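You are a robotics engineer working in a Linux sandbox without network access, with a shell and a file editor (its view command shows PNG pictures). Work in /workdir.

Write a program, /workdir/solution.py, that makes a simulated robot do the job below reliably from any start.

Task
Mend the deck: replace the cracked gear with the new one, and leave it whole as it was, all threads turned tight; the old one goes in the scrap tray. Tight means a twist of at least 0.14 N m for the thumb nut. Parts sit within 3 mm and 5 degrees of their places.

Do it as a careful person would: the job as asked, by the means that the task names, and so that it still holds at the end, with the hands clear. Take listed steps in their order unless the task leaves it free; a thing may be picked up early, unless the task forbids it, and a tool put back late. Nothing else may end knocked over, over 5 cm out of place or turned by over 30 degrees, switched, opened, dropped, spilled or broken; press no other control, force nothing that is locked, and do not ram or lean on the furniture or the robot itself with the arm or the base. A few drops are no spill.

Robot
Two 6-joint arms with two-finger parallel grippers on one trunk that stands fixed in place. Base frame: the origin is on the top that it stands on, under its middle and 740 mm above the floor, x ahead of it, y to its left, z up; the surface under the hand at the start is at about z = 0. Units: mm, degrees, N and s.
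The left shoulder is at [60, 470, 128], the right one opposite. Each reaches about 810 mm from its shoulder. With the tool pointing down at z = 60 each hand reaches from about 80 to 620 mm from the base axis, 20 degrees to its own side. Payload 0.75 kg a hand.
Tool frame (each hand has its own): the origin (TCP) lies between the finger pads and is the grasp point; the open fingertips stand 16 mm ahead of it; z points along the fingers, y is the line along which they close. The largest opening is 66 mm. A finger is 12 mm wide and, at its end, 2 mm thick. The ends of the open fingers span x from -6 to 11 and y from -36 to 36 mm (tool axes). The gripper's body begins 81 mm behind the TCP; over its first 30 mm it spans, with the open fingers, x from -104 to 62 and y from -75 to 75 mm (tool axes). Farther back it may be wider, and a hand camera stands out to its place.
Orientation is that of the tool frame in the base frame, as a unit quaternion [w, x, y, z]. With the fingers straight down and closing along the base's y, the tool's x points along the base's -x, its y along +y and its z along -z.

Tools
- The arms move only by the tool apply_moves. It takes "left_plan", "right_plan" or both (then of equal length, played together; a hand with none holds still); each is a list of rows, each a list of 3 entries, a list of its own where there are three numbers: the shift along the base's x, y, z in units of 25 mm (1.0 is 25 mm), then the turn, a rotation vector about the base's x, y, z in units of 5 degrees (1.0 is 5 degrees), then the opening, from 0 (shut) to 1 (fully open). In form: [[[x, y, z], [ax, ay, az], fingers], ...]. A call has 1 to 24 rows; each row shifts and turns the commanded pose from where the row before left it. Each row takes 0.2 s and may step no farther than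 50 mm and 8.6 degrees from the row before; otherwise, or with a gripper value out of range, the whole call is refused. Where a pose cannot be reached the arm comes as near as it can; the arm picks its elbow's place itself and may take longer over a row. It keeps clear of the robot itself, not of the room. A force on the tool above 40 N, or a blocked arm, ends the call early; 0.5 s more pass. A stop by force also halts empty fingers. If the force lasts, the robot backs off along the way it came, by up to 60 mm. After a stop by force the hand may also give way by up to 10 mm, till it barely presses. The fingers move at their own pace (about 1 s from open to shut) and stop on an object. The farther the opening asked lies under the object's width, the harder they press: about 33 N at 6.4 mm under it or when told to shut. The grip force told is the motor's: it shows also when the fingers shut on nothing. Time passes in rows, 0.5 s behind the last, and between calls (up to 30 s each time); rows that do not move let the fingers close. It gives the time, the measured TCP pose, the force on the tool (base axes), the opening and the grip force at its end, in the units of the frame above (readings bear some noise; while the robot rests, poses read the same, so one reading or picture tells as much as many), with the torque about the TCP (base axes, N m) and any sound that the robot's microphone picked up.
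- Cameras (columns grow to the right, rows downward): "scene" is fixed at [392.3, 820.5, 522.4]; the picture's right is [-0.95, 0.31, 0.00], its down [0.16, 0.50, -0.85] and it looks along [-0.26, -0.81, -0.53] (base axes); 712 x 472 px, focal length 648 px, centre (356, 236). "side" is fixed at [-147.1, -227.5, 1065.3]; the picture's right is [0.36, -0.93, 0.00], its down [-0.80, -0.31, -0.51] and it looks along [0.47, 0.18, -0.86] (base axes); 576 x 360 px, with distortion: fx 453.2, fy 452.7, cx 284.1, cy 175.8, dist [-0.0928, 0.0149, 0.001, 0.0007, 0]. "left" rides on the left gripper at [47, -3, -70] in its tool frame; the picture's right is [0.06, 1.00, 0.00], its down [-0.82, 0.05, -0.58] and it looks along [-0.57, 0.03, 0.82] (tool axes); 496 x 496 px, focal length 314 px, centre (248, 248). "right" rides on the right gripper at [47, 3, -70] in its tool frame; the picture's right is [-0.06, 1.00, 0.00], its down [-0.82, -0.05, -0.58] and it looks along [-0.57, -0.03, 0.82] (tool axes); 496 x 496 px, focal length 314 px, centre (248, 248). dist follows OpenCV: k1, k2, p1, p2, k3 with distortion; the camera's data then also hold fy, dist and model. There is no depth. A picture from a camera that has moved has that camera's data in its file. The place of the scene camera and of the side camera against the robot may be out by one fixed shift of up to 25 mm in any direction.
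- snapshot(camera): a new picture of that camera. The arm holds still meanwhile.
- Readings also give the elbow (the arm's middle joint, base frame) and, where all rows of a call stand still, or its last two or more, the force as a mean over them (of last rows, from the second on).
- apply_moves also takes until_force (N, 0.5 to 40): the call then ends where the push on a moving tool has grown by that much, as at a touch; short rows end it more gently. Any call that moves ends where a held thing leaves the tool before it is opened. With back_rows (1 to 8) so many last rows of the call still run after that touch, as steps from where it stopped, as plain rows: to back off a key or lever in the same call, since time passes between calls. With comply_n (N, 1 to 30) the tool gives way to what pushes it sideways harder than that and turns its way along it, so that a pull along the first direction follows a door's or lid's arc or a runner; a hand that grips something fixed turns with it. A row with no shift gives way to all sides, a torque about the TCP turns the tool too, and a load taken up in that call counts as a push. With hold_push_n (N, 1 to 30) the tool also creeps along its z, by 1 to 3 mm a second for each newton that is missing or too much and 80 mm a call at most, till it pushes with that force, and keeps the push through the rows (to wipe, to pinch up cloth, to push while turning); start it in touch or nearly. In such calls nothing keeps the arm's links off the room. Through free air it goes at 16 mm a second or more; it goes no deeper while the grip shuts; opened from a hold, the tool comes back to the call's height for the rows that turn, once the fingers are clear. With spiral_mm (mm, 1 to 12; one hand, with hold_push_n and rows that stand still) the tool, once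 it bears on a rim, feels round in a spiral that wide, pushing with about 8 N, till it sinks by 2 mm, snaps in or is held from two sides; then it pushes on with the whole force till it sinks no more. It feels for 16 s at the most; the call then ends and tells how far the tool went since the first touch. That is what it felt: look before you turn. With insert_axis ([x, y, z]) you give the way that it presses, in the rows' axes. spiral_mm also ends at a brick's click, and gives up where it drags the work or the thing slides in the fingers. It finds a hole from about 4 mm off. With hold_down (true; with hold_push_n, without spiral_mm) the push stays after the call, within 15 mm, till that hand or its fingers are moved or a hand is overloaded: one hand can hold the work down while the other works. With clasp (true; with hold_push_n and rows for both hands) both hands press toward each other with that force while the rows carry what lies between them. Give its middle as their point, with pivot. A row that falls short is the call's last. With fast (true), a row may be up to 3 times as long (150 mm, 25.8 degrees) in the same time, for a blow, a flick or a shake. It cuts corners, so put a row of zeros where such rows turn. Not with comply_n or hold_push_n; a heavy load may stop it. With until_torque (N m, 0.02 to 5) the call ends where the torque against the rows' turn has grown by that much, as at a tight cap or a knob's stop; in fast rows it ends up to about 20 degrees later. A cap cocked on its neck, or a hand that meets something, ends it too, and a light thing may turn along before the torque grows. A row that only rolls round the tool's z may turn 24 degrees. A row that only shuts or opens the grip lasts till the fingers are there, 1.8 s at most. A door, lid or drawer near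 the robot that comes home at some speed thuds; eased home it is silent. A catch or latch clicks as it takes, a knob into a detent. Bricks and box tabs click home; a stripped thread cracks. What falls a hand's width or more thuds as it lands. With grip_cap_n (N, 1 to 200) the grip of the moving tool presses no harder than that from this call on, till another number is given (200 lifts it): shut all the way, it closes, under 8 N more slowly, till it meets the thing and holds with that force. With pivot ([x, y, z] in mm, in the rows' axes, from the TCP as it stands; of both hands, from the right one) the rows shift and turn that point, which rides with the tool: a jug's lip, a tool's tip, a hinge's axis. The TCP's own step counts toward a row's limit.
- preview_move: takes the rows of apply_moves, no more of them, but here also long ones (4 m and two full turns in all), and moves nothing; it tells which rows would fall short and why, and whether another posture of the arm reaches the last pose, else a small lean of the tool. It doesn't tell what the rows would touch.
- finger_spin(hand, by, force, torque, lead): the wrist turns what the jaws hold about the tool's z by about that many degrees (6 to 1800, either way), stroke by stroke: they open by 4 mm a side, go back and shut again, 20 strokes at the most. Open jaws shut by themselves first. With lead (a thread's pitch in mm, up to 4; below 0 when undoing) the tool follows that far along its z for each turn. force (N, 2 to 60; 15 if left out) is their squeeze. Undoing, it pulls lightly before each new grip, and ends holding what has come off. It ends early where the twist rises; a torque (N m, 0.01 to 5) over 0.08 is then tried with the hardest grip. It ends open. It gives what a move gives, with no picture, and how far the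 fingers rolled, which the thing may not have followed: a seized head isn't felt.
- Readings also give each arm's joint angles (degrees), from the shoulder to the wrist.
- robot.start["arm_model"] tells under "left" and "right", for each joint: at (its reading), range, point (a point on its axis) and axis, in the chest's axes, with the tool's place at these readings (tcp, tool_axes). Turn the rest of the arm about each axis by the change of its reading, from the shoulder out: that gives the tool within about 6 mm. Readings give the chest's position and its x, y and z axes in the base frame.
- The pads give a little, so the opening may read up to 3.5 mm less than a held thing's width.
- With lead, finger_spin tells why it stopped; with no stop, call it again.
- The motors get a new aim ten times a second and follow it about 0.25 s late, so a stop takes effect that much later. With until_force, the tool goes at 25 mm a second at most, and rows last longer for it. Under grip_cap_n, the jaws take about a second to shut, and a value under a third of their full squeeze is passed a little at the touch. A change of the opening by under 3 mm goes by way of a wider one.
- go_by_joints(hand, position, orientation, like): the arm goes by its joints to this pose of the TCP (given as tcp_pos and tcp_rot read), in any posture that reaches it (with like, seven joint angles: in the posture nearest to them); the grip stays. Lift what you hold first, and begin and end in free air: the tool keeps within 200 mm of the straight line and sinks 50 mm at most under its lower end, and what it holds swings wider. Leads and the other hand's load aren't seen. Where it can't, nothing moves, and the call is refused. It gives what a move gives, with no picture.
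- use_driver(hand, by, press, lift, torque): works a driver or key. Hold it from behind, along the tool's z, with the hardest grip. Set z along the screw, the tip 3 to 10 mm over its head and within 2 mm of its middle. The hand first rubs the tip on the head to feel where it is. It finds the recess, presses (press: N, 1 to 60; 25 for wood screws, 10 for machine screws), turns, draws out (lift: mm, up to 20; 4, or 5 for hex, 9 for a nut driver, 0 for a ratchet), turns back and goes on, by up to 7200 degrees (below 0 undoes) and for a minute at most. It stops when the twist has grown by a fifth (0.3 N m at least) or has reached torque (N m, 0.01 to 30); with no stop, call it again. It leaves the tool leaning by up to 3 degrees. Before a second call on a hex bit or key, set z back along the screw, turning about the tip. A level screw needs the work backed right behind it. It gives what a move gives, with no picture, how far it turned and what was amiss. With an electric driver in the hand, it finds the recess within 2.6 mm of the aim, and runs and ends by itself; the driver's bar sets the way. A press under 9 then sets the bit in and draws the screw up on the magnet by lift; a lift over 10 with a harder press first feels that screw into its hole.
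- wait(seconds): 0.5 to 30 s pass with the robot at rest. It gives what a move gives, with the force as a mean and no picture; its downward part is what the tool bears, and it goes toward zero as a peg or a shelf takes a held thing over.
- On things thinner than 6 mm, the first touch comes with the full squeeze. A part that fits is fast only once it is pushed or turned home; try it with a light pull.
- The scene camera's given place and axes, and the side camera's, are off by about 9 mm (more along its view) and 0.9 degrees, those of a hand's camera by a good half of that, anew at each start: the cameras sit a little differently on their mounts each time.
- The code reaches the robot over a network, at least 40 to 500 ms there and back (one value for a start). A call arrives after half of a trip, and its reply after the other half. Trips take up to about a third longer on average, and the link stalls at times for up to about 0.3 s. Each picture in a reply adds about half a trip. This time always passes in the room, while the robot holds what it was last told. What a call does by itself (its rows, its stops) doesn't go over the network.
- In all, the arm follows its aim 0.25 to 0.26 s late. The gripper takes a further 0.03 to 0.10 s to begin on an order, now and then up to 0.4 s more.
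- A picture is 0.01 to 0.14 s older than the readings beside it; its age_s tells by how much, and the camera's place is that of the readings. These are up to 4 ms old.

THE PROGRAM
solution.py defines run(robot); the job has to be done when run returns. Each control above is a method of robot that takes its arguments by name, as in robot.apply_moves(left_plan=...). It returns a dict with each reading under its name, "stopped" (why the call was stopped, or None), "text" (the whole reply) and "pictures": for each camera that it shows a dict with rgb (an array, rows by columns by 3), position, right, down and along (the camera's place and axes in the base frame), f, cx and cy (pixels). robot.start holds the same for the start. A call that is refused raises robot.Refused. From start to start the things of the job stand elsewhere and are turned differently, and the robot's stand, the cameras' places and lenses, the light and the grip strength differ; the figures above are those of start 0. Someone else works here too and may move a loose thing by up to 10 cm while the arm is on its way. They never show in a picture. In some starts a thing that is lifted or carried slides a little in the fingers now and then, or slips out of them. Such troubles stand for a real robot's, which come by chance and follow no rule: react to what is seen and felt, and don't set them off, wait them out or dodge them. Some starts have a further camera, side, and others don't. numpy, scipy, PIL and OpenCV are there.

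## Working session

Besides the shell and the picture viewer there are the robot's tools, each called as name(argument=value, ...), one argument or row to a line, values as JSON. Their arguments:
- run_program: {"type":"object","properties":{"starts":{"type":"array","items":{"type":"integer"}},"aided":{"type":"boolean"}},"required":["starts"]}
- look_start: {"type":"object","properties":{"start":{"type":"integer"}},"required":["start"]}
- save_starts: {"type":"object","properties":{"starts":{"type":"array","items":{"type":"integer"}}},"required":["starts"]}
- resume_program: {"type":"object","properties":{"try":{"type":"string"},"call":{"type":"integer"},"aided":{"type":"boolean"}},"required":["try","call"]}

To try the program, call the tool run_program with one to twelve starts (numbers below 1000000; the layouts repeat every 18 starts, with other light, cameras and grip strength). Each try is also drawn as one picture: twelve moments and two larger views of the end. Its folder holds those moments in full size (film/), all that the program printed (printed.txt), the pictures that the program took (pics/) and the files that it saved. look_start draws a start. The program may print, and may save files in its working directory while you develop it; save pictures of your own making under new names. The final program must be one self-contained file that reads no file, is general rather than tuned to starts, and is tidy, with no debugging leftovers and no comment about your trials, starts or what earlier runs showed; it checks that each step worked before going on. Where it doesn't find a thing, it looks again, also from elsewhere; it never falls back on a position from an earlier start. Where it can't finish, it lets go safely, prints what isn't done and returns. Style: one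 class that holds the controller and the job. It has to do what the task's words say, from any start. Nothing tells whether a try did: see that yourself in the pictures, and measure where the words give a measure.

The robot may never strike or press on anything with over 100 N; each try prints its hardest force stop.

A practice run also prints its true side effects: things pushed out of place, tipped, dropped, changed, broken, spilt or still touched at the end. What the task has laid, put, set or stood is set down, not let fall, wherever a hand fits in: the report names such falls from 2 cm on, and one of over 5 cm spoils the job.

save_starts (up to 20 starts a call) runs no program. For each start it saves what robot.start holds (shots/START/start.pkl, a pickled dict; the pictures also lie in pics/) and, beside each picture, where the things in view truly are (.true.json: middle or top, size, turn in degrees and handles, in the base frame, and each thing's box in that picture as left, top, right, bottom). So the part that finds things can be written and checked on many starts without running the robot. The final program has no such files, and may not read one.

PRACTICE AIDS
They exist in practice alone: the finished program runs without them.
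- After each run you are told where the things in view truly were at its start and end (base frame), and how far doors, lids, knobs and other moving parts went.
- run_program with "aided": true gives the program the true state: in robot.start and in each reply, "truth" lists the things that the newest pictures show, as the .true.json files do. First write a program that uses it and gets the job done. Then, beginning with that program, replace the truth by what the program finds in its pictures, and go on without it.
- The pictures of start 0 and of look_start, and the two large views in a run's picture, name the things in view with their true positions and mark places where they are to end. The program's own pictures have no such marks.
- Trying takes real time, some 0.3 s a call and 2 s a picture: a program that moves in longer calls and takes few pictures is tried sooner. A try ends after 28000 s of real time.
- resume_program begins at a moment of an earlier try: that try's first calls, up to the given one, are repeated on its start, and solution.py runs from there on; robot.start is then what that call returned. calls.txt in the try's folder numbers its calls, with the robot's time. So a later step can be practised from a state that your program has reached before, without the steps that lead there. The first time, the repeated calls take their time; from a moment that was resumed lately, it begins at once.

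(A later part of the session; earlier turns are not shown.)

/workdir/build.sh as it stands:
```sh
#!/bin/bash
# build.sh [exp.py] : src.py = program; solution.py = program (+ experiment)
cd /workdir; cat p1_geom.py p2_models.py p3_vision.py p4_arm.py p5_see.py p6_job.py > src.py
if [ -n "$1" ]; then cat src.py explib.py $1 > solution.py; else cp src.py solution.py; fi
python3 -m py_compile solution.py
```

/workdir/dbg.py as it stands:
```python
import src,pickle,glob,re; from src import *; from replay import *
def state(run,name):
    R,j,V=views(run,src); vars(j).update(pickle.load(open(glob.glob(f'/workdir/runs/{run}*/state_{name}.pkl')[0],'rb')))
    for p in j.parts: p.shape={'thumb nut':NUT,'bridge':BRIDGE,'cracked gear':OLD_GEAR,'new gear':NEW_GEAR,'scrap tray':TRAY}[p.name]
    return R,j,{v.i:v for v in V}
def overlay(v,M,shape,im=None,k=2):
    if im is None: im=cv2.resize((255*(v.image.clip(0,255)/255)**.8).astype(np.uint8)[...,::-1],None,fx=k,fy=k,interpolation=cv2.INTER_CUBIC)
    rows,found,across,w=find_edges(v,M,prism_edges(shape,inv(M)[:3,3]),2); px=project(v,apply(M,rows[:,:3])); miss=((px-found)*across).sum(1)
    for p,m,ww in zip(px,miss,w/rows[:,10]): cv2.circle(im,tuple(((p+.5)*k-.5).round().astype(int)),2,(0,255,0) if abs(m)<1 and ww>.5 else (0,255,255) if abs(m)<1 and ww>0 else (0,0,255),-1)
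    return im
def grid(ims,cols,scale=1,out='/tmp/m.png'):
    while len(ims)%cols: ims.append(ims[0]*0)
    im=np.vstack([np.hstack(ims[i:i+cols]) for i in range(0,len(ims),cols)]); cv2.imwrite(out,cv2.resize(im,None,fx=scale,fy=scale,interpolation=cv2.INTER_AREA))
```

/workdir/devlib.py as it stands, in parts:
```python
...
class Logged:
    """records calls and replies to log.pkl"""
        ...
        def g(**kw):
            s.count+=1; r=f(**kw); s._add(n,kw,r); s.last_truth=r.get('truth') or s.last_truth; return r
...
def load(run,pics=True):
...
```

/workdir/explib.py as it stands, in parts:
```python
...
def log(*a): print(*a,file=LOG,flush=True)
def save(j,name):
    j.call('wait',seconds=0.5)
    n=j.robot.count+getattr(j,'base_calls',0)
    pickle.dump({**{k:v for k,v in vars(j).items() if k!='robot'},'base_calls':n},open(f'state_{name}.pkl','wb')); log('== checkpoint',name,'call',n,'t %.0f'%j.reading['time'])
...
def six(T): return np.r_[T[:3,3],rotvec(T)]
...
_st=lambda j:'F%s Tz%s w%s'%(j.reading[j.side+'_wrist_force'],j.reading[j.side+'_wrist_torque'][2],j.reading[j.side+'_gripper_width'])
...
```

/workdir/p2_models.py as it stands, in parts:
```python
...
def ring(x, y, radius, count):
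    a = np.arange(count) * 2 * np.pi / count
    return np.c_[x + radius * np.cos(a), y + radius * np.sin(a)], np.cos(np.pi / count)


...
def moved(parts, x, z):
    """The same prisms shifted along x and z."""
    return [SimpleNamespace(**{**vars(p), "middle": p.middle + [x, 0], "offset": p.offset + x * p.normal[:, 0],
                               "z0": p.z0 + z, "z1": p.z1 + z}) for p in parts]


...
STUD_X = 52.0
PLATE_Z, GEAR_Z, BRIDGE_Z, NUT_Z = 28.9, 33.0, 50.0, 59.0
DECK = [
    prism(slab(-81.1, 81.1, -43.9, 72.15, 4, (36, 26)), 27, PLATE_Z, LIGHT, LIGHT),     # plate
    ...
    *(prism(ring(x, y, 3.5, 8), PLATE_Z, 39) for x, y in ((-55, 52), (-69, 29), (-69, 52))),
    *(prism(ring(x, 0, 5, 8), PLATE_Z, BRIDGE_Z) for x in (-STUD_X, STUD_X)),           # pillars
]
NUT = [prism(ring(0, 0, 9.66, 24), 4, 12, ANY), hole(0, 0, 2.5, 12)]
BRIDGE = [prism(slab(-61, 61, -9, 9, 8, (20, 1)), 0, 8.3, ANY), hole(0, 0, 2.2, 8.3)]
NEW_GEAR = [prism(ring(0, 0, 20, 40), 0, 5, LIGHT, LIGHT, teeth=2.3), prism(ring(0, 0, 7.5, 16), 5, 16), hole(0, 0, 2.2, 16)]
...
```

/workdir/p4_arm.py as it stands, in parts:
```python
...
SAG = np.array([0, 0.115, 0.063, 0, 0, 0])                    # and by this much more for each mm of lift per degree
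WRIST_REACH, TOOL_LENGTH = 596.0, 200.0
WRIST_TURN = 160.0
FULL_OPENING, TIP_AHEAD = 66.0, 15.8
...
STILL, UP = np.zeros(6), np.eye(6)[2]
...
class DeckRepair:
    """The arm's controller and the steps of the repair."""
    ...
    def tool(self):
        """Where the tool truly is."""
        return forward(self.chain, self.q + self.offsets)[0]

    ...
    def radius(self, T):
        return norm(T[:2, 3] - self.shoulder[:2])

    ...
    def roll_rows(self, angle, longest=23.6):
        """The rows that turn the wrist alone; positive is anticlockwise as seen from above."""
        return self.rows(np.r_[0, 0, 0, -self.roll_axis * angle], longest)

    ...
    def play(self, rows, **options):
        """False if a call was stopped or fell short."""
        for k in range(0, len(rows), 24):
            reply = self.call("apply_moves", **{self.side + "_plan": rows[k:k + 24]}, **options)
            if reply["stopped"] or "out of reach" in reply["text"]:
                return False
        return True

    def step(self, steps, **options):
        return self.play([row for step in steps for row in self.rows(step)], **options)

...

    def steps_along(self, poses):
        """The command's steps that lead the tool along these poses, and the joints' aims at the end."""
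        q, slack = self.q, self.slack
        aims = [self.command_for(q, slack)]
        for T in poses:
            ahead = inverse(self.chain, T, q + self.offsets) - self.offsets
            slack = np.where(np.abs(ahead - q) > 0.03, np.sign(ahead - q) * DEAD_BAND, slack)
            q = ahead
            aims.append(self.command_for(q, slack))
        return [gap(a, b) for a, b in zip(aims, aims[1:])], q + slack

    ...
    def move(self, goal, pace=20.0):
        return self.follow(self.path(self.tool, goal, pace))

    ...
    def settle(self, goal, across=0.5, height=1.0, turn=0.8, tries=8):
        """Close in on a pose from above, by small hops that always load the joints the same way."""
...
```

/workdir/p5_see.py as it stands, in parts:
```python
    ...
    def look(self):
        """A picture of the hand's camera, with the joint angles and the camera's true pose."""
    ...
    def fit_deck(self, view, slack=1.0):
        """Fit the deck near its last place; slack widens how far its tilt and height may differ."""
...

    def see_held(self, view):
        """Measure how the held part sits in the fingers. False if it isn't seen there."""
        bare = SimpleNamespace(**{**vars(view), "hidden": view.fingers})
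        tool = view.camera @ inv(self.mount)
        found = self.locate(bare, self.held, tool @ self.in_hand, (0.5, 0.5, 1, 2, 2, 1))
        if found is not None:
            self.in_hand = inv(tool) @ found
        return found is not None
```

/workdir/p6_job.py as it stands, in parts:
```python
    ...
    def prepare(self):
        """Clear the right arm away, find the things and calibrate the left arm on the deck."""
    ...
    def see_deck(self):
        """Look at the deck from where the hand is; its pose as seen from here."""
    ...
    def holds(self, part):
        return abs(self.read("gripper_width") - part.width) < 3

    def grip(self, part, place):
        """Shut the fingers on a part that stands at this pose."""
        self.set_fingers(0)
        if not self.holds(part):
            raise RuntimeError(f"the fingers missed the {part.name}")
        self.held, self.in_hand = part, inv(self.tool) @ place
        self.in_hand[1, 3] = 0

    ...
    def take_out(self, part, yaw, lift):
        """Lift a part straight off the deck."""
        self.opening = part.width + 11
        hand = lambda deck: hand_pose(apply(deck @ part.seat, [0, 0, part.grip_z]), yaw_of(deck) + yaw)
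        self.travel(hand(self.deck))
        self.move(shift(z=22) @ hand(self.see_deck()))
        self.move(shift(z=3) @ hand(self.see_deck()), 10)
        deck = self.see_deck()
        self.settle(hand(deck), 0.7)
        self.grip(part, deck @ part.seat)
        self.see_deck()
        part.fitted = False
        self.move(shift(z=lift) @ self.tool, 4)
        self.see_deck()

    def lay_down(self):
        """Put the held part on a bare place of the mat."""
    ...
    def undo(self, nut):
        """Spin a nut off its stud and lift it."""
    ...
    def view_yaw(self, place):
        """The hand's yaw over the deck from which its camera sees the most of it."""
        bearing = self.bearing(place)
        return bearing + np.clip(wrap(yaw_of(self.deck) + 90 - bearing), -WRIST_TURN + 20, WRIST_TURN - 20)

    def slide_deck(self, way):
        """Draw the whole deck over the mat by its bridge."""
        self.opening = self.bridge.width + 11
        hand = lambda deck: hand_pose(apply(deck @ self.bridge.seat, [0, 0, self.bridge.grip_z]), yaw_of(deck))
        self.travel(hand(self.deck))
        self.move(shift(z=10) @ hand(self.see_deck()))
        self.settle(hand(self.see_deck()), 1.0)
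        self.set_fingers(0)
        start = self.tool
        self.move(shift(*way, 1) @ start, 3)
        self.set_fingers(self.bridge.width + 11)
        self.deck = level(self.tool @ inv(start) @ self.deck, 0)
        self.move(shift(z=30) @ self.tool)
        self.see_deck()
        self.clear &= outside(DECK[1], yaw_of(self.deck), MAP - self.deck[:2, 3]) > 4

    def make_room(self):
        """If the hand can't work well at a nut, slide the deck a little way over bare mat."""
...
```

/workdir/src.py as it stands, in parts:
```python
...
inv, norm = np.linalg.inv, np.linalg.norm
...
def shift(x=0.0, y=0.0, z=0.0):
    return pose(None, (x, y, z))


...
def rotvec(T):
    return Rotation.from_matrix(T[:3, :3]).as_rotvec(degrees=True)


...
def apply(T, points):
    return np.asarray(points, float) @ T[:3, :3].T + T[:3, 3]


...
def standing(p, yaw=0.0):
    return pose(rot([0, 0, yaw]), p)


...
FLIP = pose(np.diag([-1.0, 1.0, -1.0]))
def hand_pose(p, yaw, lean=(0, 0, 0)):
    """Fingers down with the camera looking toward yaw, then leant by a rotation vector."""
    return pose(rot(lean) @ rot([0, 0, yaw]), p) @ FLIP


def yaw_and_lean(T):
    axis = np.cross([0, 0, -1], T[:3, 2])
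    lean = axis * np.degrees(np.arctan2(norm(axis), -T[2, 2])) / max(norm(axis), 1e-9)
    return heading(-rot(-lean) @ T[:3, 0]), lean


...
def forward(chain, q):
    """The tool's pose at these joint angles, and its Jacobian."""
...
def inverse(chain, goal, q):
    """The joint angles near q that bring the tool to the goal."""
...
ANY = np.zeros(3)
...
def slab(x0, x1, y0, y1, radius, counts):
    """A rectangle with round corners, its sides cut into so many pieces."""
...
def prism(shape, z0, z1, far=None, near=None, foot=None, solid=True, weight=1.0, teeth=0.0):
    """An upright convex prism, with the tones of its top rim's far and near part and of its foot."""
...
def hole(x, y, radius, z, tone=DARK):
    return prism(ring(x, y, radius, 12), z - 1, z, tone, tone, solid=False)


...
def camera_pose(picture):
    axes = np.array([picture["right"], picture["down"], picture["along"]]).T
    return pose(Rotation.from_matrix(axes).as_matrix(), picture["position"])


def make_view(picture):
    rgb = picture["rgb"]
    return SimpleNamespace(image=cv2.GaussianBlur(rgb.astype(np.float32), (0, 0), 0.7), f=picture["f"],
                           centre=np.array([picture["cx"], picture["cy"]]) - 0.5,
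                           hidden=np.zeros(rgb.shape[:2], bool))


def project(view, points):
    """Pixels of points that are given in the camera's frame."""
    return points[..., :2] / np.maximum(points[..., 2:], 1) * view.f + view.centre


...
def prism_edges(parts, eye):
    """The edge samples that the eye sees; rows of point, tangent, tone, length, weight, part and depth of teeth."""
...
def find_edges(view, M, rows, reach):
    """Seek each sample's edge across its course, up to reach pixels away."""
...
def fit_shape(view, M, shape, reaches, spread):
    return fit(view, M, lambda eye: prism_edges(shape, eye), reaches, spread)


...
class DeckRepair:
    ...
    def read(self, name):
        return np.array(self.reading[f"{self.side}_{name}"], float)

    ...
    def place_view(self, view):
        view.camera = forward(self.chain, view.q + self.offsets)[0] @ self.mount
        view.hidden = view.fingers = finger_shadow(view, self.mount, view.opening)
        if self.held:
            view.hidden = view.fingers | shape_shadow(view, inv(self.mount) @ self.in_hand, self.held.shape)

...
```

View /tmp/m.png

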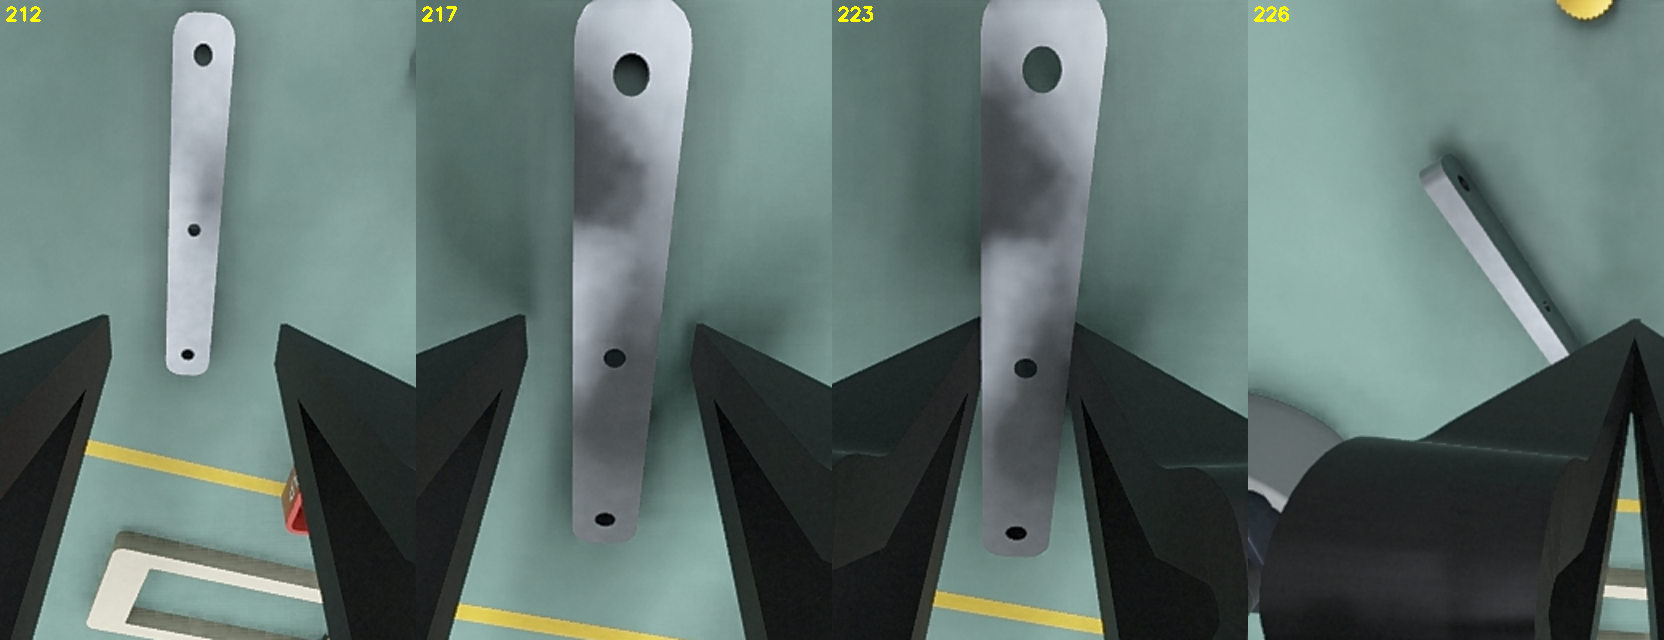

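```bash
cd /workdir && cat > an29.py <<'E'
from dbg import *
import devlib
R,j,V=state('018_start17','newgear')
L=devlib.load('019_start17')
def view(i):
    p=L[i-151][2]['pictures']['left']; v=make_view(p); v.q=inverse(j.chain,camera_pose(p)@inv(j.given_mount),j.q)
    v.opening=[e[2]['left_gripper_width'] for e in L[:i-151] if 'left_gripper_width' in e[2]][-1]; j.held=None; j.place_view(v); return v
def res(v,M,shape):
    rows,found,across,w=find_edges(v,M,prism_edges(shape,inv(M)[:3,3]),3); P=apply(M,rows[:,:3]); px=project(v,P)
    n=np.c_[rows[:,4],-rows[:,3],0*rows[:,0]]; d=((project(v,apply(M,rows[:,:3]+.1*n))-px)*across).sum(1)*10
    return rows,((found-px)*across).sum(1)/d,w
if __name__=='__main__':
  for rad,top in ((8,8.3),(6,9),(5,9),(7,9)):
    shape=[prism(slab(-61,61,-9,9,rad,(20,1)),0,top,ANY),hole(0,0,2.2,top),hole(52,0,2.8,top,ANY),hole(-52,0,2.8,top,ANY)]
    for i,z in ((212,0),(215,0),(217,0),(223,14)):
        v=view(i); f=fit_shape(v,inv(v.camera)@standing([143.6,109.5,z],-76.85),shape,(8,4,3,2,2),(2,2,3,3,3,3))
        rows,e,w=res(v,f.M,shape); g=lambda m:'%.2f'%np.median(e[m&(w>.3)]) if (m&(w>.3)).any() else '  - '
        k=rows[:,11]; ax=np.abs(rows[:,0])
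        print(rad,top,i,'q%.2f'%f.quality,np.r_[(v.camera@f.M)[:3,3],rotvec(v.camera@f.M)],'side',g((k==0)&(ax<52)),'corner',g((k==0)&(ax>56)&(ax<60.9)),'end',g((k==0)&(ax>60.9)),'holes',g(k==1),g(k==2),g(k==3))
E
python3 an29.py
```

```text
8 8.3 212 q0.87 [143.55 108.93   0.08   0.16  -0.02 -76.83] side 0.07 corner 1.47 end 0.91 holes -0.01 -0.24 -0.03
8 8.3 215 q0.81 [143.57 108.8   -0.07   0.39   0.19 -76.85] side 0.08 corner 1.47 end 0.99 holes 0.09 -0.07 -0.01
8 8.3 217 q0.82 [143.73 109.33   0.21   0.57   0.23 -76.81] side 0.02 corner 1.59 end 1.30 holes 0.13 -0.07 0.02
8 8.3 223 q0.76 [143.64 109.39  13.7    0.43   0.26 -76.85] side 0.01 corner 1.54 end 1.07 holes 0.14 -0.03 0.04
6 9 212 q0.94 [143.56 108.91  -0.57   0.01  -0.25 -76.83] side 0.07 corner 0.67 end 0.81 holes -0.01 -0.27 -0.02
6 9 215 q0.85 [143.57 108.81  -0.75   0.36   0.19 -76.85] side 0.06 corner 0.70 end 0.95 holes 0.09 -0.07 -0.01
6 9 217 q0.84 [143.74 109.34  -0.49   0.61   0.2  -76.81] side 0.01 corner 0.56 end 1.09 holes 0.13 -0.06 0.02
6 9 223 q0.80 [143.65 109.39  12.97   0.46   0.19 -76.85] side 0.01 corner 0.51 end 1.06 holes 0.14 -0.03 0.05
5 9 212 q0.97 [143.54 108.94  -0.41  -0.02  -0.18 -76.83] side 0.07 corner 0.25 end 0.78 holes -0.01 -0.27 -0.03
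5 9 215 q0.92 [143.56 108.81  -0.72   0.28   0.2  -76.85] side 0.07 corner 0.24 end 0.84 holes 0.08 -0.09 -0.01
5 9 217 q0.87 [143.74 109.35  -0.44   0.63   0.22 -76.81] side 0.01 corner 0.29 end 1.06 holes 0.13 -0.06 0.02
5 9 223 q0.83 [143.69 109.41  13.02   0.72   0.01 -76.86] side 0.01 corner 0.20 end 1.05 holes 0.14 -0.04 0.04
7 9 212 q0.87 [143.55 108.94  -0.58   0.14  -0.03 -76.83] side 0.07 corner 1.15 end 0.92 holes -0.01 -0.24 -0.03
7 9 215 q0.84 [143.57 108.81  -0.76   0.36   0.21 -76.85] side 0.07 corner 1.17 end 0.98 holes 0.08 -0.07 -0.01
7 9 217 q0.83 [143.74 109.35  -0.48   0.63   0.2  -76.81] side 0.01 corner 1.29 end 1.16 holes 0.13 -0.06 0.02
7 9 223 q0.76 [143.64 109.4   13.01   0.46   0.25 -76.85] side 0.01 corner 1.29 end 1.07 holes 0.14 -0.04 0.04
```

```bash
cd /workdir && python3 - <<'E'
s=open('p2_models.py').read()
s=s.replace("BRIDGE = [prism(slab(-61, 61, -9, 9, 8, (20, 1)), 0, 8.3, ANY), hole(0, 0, 2.2, 8.3)]",
"BRIDGE = [prism(slab(-62, 62, -9, 9, 6, (20, 1)), 0, 9, ANY), hole(0, 0, 2.3, 9), hole(-STUD_X, 0, 2.8, 9, ANY), hole(STUD_X, 0, 2.8, 9, ANY)]")
s=s.replace("""           # pillars
""","""           # pillars
    *(prism(ring(x, 0, 2.5, 8), BRIDGE_Z, STUD_TOP) for x in (-STUD_X, STUD_X)),
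""")
s=s.replace("PLATE_Z, GEAR_Z, BRIDGE_Z, NUT_Z = 28.9, 33.0, 50.0, 59.0","PLATE_Z, GEAR_Z, BRIDGE_Z, NUT_Z = 28.9, 33.0, 50.0, 59.0\nSHAFT_TOP, STUD_TOP = 54.0, 67.0")
s=s.replace("NUT = [prism(ring(0, 0, 9.66, 24), 4, 12, ANY), hole(0, 0, 2.5, 12)]","NUT = [prism(ring(0, 0, 9.55, 32), 4, 12, ANY, ANY, ANY), hole(0, 0, 2.5, 12, ANY)]")
open('p2_models.py','w').write(s)
E
./build.sh; cat > an30.py <<'E'
from an29 import *
import an29
js=pickle.load(open('runs/019_start17/state_nutup.pkl','rb'))
def hand(M): T=FLIP@j.mount@M; return np.r_[T[:3,3],rotvec(T)]
for name,shape in (('far',[prism(ring(0,0,9.55,32),4,12,ANY),hole(0,0,2.5,12,ANY)]),('all',NUT)):
  for i in (316,319,321,327,329,336,338,347,356):
    v=view(i); M0=inv(j.mount)@FLIP@shift(-.5,0,-18.5)
    s='%s %d '%(name,i)
    for sp in ((.3,.3,.1,2,.3,.1),(.3,15,.1,3,.3,3)):
        piv=shift(z=8); sh=moved(shape,0,-8)
        f=fit_shape(v,M0@piv,sh,(8,5,3,2,2),sp); rows,e,w=res(v,f.M,sh); k=rows[:,11]
        g=lambda m:'%5.2f'%np.median(e[m&(w>.3)]) if (m&(w>.3)).any() else '  -  '
        s+=' | q%.2f %s'%(f.quality,hand(f.M@inv(piv))[[0,1,2,4]])+' top '+g((k==0)&(rows[:,2]>0))+' foot '+g((k==0)&(rows[:,2]<0))+' hole '+g(k==1)
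    print(s)
E
python3 an30.py | tail -18
```

```text
far 316  | q1.00 [ -0.62  -0.12 -18.49  -0.02] top -0.00 foot   -   hole  0.16 | q1.00 [ -1.05  -0.12 -17.9   -0.45] top  0.00 foot   -   hole  0.15
far 319  | q0.59 [ -0.81  -0.11 -18.5   -0.03] top  0.01 foot   -   hole  0.20 | q0.59 [ -0.62  -0.11 -18.56  -1.27] top -0.01 foot   -   hole  0.12
far 321  | q0.75 [ -0.77  -0.06 -18.5   -0.02] top  0.02 foot   -   hole  0.23 | q0.68 [ -0.67  -0.07 -18.49  -0.9 ] top -0.00 foot   -   hole  0.21
far 327  | q0.57 [ -0.14  -0.05 -18.5    0.01] top -0.69 foot   -   hole  0.05 | q0.93 [ -1.54  -0.02 -18.33   5.88] top -0.04 foot   -   hole  0.15
far 329  | q0.58 [ -0.14  -0.01 -18.5    0.01] top -0.67 foot   -   hole  0.03 | q0.95 [ -1.94   0.   -17.86   6.41] top -0.02 foot   -   hole  0.15
far 336  | q0.69 [ -1.04   0.04 -18.5    0.01] top -0.01 foot   -   hole  0.30 | q0.74 [ -0.86  -0.06 -18.45  -2.57] top -0.01 foot   -   hole  0.24
far 338  | q0.74 [ -1.07   0.   -18.5    0.  ] top -0.03 foot   -   hole  0.29 | q0.70 [ -1.18  -0.02 -18.12  -1.94] top  0.00 foot   -   hole  0.26
far 347  | q0.33 [ -0.25  -0.09 -18.5    0.01] top -0.51 foot   -   hole -0.09 | q0.87 [ -3.62   0.01 -17.41  15.73] top -0.01 foot   -   hole  0.07
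far 356  | q0.34 [ -0.23  -0.09 -18.5    0.  ] top -0.62 foot   -   hole -0.06 | q0.87 [ -3.52   0.01 -17.49  15.47] top -0.02 foot   -   hole  0.08
all 316  | q0.97 [ -0.67  -0.1  -18.48   0.03] top  0.00 foot  0.04 hole  0.17 | q0.97 [ -0.93  -0.1  -18.16   0.47] top -0.01 foot -0.01 hole  0.15
all 319  | q0.67 [ -0.75  -0.09 -18.52   0.19] top -0.08 foot  0.07 hole  0.21 | q0.67 [ -0.96  -0.09 -18.45   1.22] top -0.01 foot  0.04 hole  0.26
all 321  | q0.84 [ -0.72  -0.04 -18.51   0.15] top -0.06 foot  0.03 hole  0.22 | q0.86 [ -0.91  -0.06 -18.44   1.03] top  0.00 foot  0.00 hole  0.24
all 327  | q0.54 [ -0.75  -0.09 -18.52   0.06] top -0.14 foot -0.04 hole  0.12 | q0.83 [ -1.86  -0.05 -17.97   6.46] top -0.05 foot  0.01 hole  0.15
all 329  | q0.55 [ -0.74  -0.08 -18.51   0.06] top -0.19 foot -0.03 hole  0.11 | q0.86 [ -2.11  -0.02 -17.72   7.19] top -0.04 foot  0.01 hole  0.18
all 336  | q0.87 [ -1.2   -0.09 -18.48  -0.07] top  0.04 foot  0.03 hole  0.28 | q0.88 [ -1.35  -0.08 -18.18  -0.16] top -0.01 foot  0.01 hole  0.24
all 338  | q0.88 [ -1.2   -0.04 -18.47  -0.08] top  0.05 foot  0.06 hole  0.28 | q0.87 [ -1.46  -0.05 -18.04  -0.  ] top -0.00 foot  0.02 hole  0.26
all 347  | q0.32 [ -0.78   0.18 -18.5    0.01] top -0.46 foot  0.18 hole  0.11 | q0.91 [ -4.64  -0.05 -16.1   16.77] top -0.02 foot  0.02 hole  0.10
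all 356  | q0.35 [ -0.83   0.15 -18.5    0.03] top -0.51 foot  0.09 hole  0.16 | q0.92 [ -4.63  -0.05 -16.09  16.65] top -0.01 foot  0.01 hole  0.12
```

```bash
cd /workdir && python3 - <<'E'
s=open('p2_models.py').read()
s=s.replace("hole(0, 0, 2.5, 12, ANY)]","hole(0, 0, 2.68, 12, ANY)]")
open('p2_models.py','w').write(s)
s=open('p4_arm.py').read()
s=s.replace("WRIST_REACH, TOOL","STIFFNESS = np.array([0.8, 2.7, 3.8, 0.7, 1.7, 0.13])         # N m per degree\nWRIST_REACH, TOOL")
s=s.replace('''    def steps_along(self, poses):''','''    def lean_on(self, force):
        """The command's step under which a tool that is held fast pushes with this force, and no other."""
        J = forward(self.chain, self.q)[1]
        return J @ (np.degrees(J[:3]).T @ force / 1000 / STIFFNESS)

    def steps_along(self, poses):''')
open('p4_arm.py','w').write(s)
s=open('p5_see.py').read()
a=s.index('    def see_held(')
s=s[:a]+'''    def see_held(self, view):
        """Measure how the held part sits in the fingers, where it may slide and swing. False if it isn't seen there."""
        bare = SimpleNamespace(**{**vars(view), "hidden": view.fingers})
        pads = self.held.grip_z - TIP_AHEAD + 4
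        shape, guess = moved(self.held.shape, 0, -pads), inv(self.mount) @ self.in_hand @ shift(z=pads)
        best = fit_shape(bare, guess, shape, (4, 3, 2, 2), (0.3, 3, 0.5, 1, 0.3, 0.3))
        for reaches in ((8, 5, 3, 2, 2), (24, 16, 10, 6, 4, 3, 2, 2)):
            found = fit_shape(bare, guess, shape, reaches, (0.5, 15, 0.5, 4, 0.3, 4))
            if found.quality > best.quality + 0.1:
                best = found
        if best.quality > 0.55:
            self.in_hand = self.mount @ best.M @ shift(z=-pads)
        return best.quality > 0.55
'''
open('p5_see.py','w').write(s)
s=open('p6_job.py').read()
s=s.replace('''        self.held, self.in_hand = part, inv(self.tool) @ place
''','''        if part.round:
            place = standing(place[:3, 3], yaw_and_lean(self.tool)[0])
        self.held, self.in_hand = part, inv(self.tool) @ place
''')
s=s.replace('''        self.move(shift(z=3) @ hand(self.see_deck()), 10)
        deck = self.see_deck()
        self.settle(hand(deck), 0.7)
        self.grip(part, deck @ part.seat)
        self.see_deck()
        part.fitted = False
''','''        deck = self.see_deck()
        self.move(shift(z=3) @ hand(deck), 10)
        self.settle(hand(deck), 0.7)
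        self.grip(part, deck @ part.seat)
        part.fitted = False
''')
s=s.replace('''        self.move(shift(*way, 1) @ start, 3)
''','''        self.step([self.lean_on(9 * UP[:3])])
        self.move(shift(*way) @ start, 3)
''')
open('p6_job.py','w').write(s)
E
cat > exp12.py <<'E'
def foot(j,deck): return six(inv(deck)@j.tool@j.in_hand)
def aim(j,place,yaw):
    if yaw is None: return place@inv(j.in_hand)
    T=hand_pose([0,0,0],yaw); return hand_pose(place[:3,3]-(T@j.in_hand)[:3,3],yaw)
def trial(j,part,entry,off,roll,force,yaw=None,slow=False):
    at=shift(part.seat[0,3],0,entry)@standing([off[0],off[1],0],off[2])
    j.move(shift(z=8)@aim(j,j.see_deck()@at,yaw),10)
    deck=j.see_deck()
    if not j.holds(part): raise RuntimeError('lost')
    j.settle(shift(z=2.5)@aim(j,deck@at,yaw),0.4,1.0,0.4 if yaw is None else 3)
    f0=foot(j,deck); h0=six(FLIP@j.in_hand)
    down=-UP*(f0[2]-entry+0.3); press=j.lean_on(-force*UP[:3]); turn=np.r_[0,0,0,-j.roll_axis*roll/10]
    steps=[down/3+turn]*3+[press/5+turn]*5+[turn]*2+[STILL]
    if slow:
        for st in steps[:8]: j.step([st,STILL]); log('   step',foot(j,deck)[:3],_st(j))
    else: j.step(steps)
    f1=foot(j,deck); F=j.reading['left_wrist_force']
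    v=j.look(); ok=j.see_held(v); d=j.fit_deck(v); f2=foot(j,v.camera@d.M)
    log('TRIAL',part.name[:6],'r%.0f'%j.radius(deck@at),off,roll,'from',f0[[0,1,2,5]]-[part.seat[0,3],0,0,0],'to',f1[:3]-[part.seat[0,3],0,0],'seen',f2[:3]-[part.seat[0,3],0,0],'F',F,'hand',h0[[0,2,4]],six(FLIP@j.in_hand)[[0,2,4]],ok)
    j.step([-press/2]*2+[(entry+6-f1[2])*UP/4]*4+[STILL]); j.play(j.roll_rows(-roll))
def run(robot):
    robot=Logged(robot); j=DeckRepair(robot)
    try:
        j.prepare(); j.make_room(); nut=j.nuts[0]; j.undo(nut); save(j,'off0'); yaw=j.view_yaw(j.deck)-30
        trial(j,nut,67,(0,0,0),0,6,yaw,True)
        for off,roll in (((0,0,0),70),((.8,0,0),70),((0,.8,0),70),((0,-.8,0),0),((-1.5,0,0),70),((0,-1.5,0),70)): trial(j,nut,67,off,roll,6,yaw)
        j.lay_down(); j.undo(j.nuts[1]); j.lay_down(); j.take_out(j.bridge,0,24); save(j,'bridgeoff')
        trial(j,j.bridge,67,(0,0,0),0,8,None,True)
        for off in ((0,0,0),(.8,0,0),(0,.8,0),(0,0,1),(-1.5,0,0),(0,-1.5,0)): trial(j,j.bridge,67,off,0,8)
    except RuntimeError as e: print('FAILED',e); save(j,'fail')
E
./build.sh exp12.py
```

```text
(no output)
```

run_program(
  starts=[0,1,7,10,14],
  aided=true,
)

```text
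start 0: the program ran to its end; ended at 525 s after 337 calls; force stops 1, the hardest at 40 N; side effects: td bridge is still touched; picture: runs/021_start0/film.png
truly, at the start (base frame, mm): tape deck middle [109.0, 300.0, 34.0], turned -86.0 degrees; reel hub middle [124.0, 322.0, 41.0], turned -86.0 degrees; reel hub middle [126.0, 280.0, 41.0], turned -86.0 degrees; gear middle [361.0, 340.0, 8.0], turned 158.0 degrees; gear bridge middle [95.0, 299.0, 55.0], turned -86.0 degrees; thumb nut middle [91.0, 351.0, 65.0], turned -86.0 degrees; thumb nut middle [99.0, 247.0, 65.0], turned -86.0 degrees; cracked gear middle [95.0, 299.0, 41.0], turned -86.0 degrees; scrap tray top [144.0, 92.0, 4.0], turned 124.0 degrees; leaflet middle [509.0, 228.0, 133.0], turned -90.0 degrees; leaflet middle [515.0, -255.0, 133.0], turned -90.0 degrees; keypad case middle [246.0, -360.0, 13.0], turned -90.0 degrees; switch board middle [246.0, -235.0, 6.0], turned -87.0 degrees
truly, at the end (base frame, mm): tape deck middle [112.0, 273.0, 34.0], turned -84.0 degrees; reel hub middle [125.0, 296.0, 41.0], turned -84.0 degrees; reel hub middle [130.0, 254.0, 41.0], turned -85.0 degrees; gear middle [361.0, 340.0, 8.0], turned 158.0 degrees; gear bridge middle [96.0, 273.0, 72.0], turned -84.0 degrees; thumb nut middle [3.0, 204.0, 6.0], turned 170.0 degrees; thumb nut middle [226.0, 291.0, 6.0], turned 33.0 degrees; cracked gear middle [98.0, 272.0, 41.0], turned -84.0 degrees; scrap tray top [144.0, 92.0, 4.0], turned 124.0 degrees; scrap tray middle [144.0, 92.0, 10.0], turned 124.0 degrees; leaflet middle [515.0, -255.0, 133.0], turned -90.0 degrees; keypad case middle [246.0, -360.0, 13.0], turned -90.0 degrees; switch board middle [246.0, -235.0, 6.0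], turned -87.0 degrees; leaflet middle [509.0, 228.0, 133.0], turned -90.0 degrees; top frame middle [246.0, -115.0, 13.0], turned -92.0 degrees

start 1: the program ran to its end; ended at 415 s after 244 calls; force stops 0; side effects: td bridge is still touched; picture: runs/021_start1/film.png
truly, at the start (base frame, mm): tape deck middle [214.0, 112.0, 34.0], turned -95.0 degrees; reel hub middle [232.0, 132.0, 41.0], turned -95.0 degrees; reel hub middle [228.0, 90.0, 41.0], turned -95.0 degrees; gear middle [357.0, 209.0, 8.0], turned 46.0 degrees; gear bridge middle [200.0, 114.0, 55.0], turned -95.0 degrees; thumb nut middle [204.0, 165.0, 65.0], turned -95.0 degrees; thumb nut middle [195.0, 62.0, 65.0], turned -95.0 degrees; cracked gear middle [200.0, 114.0, 41.0], turned -95.0 degrees; scrap tray top [300.0, -100.0, 4.0], turned 159.0 degrees; scrap tray middle [300.0, -100.0, 10.0], turned 159.0 degrees; leaflet middle [571.0, 50.0, 133.0], turned -88.0 degrees; top frame middle [296.0, -315.0, 13.0], turned -92.0 degrees
truly, at the end (base frame, mm): tape deck middle [205.0, 111.0, 38.0], turned -93.0 degrees; reel hub middle [222.0, 132.0, 45.0], turned -93.0 degrees; reel hub middle [220.0, 89.0, 44.0], turned -93.0 degrees; gear middle [357.0, 209.0, 8.0], turned 46.0 degrees; gear bridge middle [191.0, 113.0, 77.0], turned -93.0 degrees; thumb nut middle [194.0, 163.0, 76.0], turned -93.0 degrees; thumb nut middle [98.0, 195.0, 6.0], turned -30.0 degrees; cracked gear middle [191.0, 112.0, 46.0], turned -93.0 degrees; scrap tray top [300.0, -100.0, 4.0], turned 159.0 degrees; scrap tray middle [300.0, -100.0, 10.0], turned 159.0 degrees; switch board middle [296.0, -435.0, 6.0], turned -87.0 degrees; keypad case middle [296.0, -560.0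, 13.0], turned -90.0 degrees; top frame middle [296.0, -315.0, 13.0], turned -92.0 degrees; leaflet middle [565.0, -455.0, 133.0], turned -90.0 degrees; leaflet middle [571.0, 50.0, 133.0], turned -88.0 degrees
FAILED the deck was lost from sight

start 7: the program ran to its end; ended at 296 s after 167 calls; force stops 0; side effects: none; picture: runs/021_start7/film.png
truly, at the start (base frame, mm): tape deck middle [234.0, 82.0, 34.0], turned -63.0 degrees; reel hub middle [239.0, 108.0, 41.0], turned -63.0 degrees; reel hub middle [258.0, 70.0, 41.0], turned -63.0 degrees; gear middle [400.0, 104.0, 8.0], turned 10.0 degrees; gear bridge middle [222.0, 76.0, 55.0], turned -63.0 degrees; thumb nut middle [198.0, 122.0, 65.0], turned -63.0 degrees; thumb nut middle [246.0, 29.0, 65.0], turned -63.0 degrees; cracked gear middle [222.0, 76.0, 41.0], turned -63.0 degrees; scrap tray top [277.0, 253.0, 4.0], turned 79.0 degrees; top frame middle [296.0, -215.0, 13.0], turned -92.0 degrees; scrap tray middle [277.0, 253.0, 10.0], turned 79.0 degrees; leaflet middle [565.0, 140.0, 133.0], turned -90.0 degrees; switch board middle [296.0, -335.0, 6.0], turned -87.0 degrees
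truly, at the end (base frame, mm): tape deck middle [198.0, 143.0, 44.0], turned -62.0 degrees; reel hub middle [201.0, 169.0, 54.0], turned -62.0 degrees; reel hub middle [221.0, 131.0, 54.0], turned -63.0 degrees; gear middle [400.0, 104.0, 8.0], turned 10.0 degrees; gear bridge middle [183.0, 135.0, 62.0], turned -62.0 degrees; thumb nut middle [156.0, 180.0, 77.0], turned -172.0 degrees; thumb nut middle [206.0, 88.0, 73.0], turned -62.0 degrees; cracked gear middle [185.0, 136.0, 49.0], turned -63.0 degrees; scrap tray top [277.0, 253.0, 4.0], turned 79.0 degrees; scrap tray middle [277.0, 253.0, 10.0], turned 79.0 degrees; top frame middle [296.0, -215.0, 13.0], turned -92.0 degrees; keypad case middle [296.0, -460.0, 13.0], turned -90.0 degrees; switch board middle [296.0, -335.0, 6.0], turned -87.0 degrees; leaflet middle [565.0, 140.0, 133.0], turned -90.0 degrees; leaflet middle [565.0, -355.0, 133.0], turned -90.0 degrees
FAILED the deck was lost from sight

start 10: the program ran to its end; ended at 206 s after 101 calls; force stops 0; side effects: td nut0 is still touched; picture: runs/021_start10/film.png
truly, at the start (base frame, mm): tape deck middle [220.0, 249.0, 34.0], turned -63.0 degrees; reel hub middle [225.0, 275.0, 41.0], turned -63.0 degrees; reel hub middle [244.0, 237.0, 41.0], turned -63.0 degrees; gear middle [356.0, 221.0, 8.0], turned -13.0 degrees; gear bridge middle [208.0, 243.0, 55.0], turned -63.0 degrees; thumb nut middle [184.0, 289.0, 65.0], turned -63.0 degrees; thumb nut middle [231.0, 196.0, 65.0], turned -63.0 degrees; cracked gear middle [208.0, 243.0, 41.0], turned -63.0 degrees; scrap tray top [350.0, 24.0, 4.0], turned 128.0 degrees; keypad case middle [296.0, -410.0, 13.0], turned -90.0 degrees; leaflet middle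 [565.0, -305.0, 133.0], turned -90.0 degrees; switch board middle [296.0, -285.0, 6.0], turned -87.0 degrees; top frame middle [296.0, -165.0, 13.0], turned -92.0 degrees; leaflet middle [552.0, 200.0, 133.0], turned -96.0 degrees
truly, at the end (base frame, mm): tape deck middle [218.0, 255.0, 34.0], turned -64.0 degrees; reel hub middle [223.0, 281.0, 41.0], turned -64.0 degrees; reel hub middle [242.0, 243.0, 41.0], turned -64.0 degrees; gear middle [356.0, 221.0, 8.0], turned -13.0 degrees; gear bridge middle [206.0, 249.0, 55.0], turned -64.0 degrees; thumb nut middle [183.0, 296.0, 70.0], turned -25.0 degrees; thumb nut middle [229.0, 202.0, 65.0], turned -64.0 degrees; cracked gear middle [206.0, 249.0, 41.0], turned -64.0 degrees; scrap tray top [350.0, 24.0, 4.0], turned 128.0 degrees; keypad case middle [296.0, -410.0, 13.0], turned -90.0 degrees; leaflet middle [565.0, -305.0, 133.0], turned -90.0 degrees; switch board middle [296.0, -285.0, 6.0], turned -87.0 degrees; scrap tray middle [350.0, 24.0, 10.0], turned 128.0 degrees; top frame middle [296.0, -165.0, 13.0], turned -92.0 degrees; leaflet middle [552.0, 200.0, 133.0], turned -96.0 degrees
FAILED lost

start 14: the program ran to its end; ended at 546 s after 336 calls; force stops 0; side effects: td bridge is still touched; picture: runs/021_start14/film.png
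truly, at the start (base frame, mm): tape deck middle [245.0, 78.0, 34.0], turned -80.0 degrees; reel hub middle [257.0, 102.0, 41.0], turned -80.0 degrees; reel hub middle [264.0, 60.0, 41.0], turned -80.0 degrees; gear middle [431.0, 103.0, 8.0], turned 154.0 degrees; gear bridge middle [231.0, 76.0, 55.0], turned -80.0 degrees; thumb nut middle [222.0, 127.0, 65.0], turned -80.0 degrees; thumb nut middle [240.0, 25.0, 65.0], turned -80.0 degrees; cracked gear middle [231.0, 76.0, 41.0], turned -80.0 degrees; scrap tray top [401.0, -87.0, 4.0], turned 170.0 degrees; scrap tray middle [401.0, -87.0, 10.0], turned 170.0 degrees; leaflet middle [613.0, 32.0, 133.0], turned -84.0 degrees; top frame middle [346.0, -365.0, 13.0], turned -92.0 degrees
truly, at the end (base frame, mm): tape deck middle [241.0, 87.0, 34.0], turned -82.0 degrees; reel hub middle [254.0, 110.0, 41.0], turned -82.0 degrees; reel hub middle [260.0, 68.0, 41.0], turned -82.0 degrees; gear middle [431.0, 103.0, 8.0], turned 154.0 degrees; gear bridge middle [225.0, 88.0, 74.0], turned -81.0 degrees; thumb nut middle [138.0, 83.0, 6.0], turned -165.0 degrees; thumb nut middle [207.0, 205.0, 6.0], turned 1.0 degrees; cracked gear middle [228.0, 85.0, 41.0], turned -81.0 degrees; scrap tray top [401.0, -87.0, 4.0], turned 170.0 degrees; scrap tray middle [401.0, -87.0, 10.0], turned 170.0 degrees; switch board middle [346.0, -485.0, 6.0], turned -87.0 degrees; top frame middle [346.0, -365.0, 13.0], turned -92.0 degrees; keypad case middle [346.0, -610.0, 13.0], turned -90.0 degrees; leaflet middle [613.0, 32.0, 133.0], turned -84.0 degrees; leaflet middle [615.0, -505.0, 133.0], turned -90.0 degrees
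```

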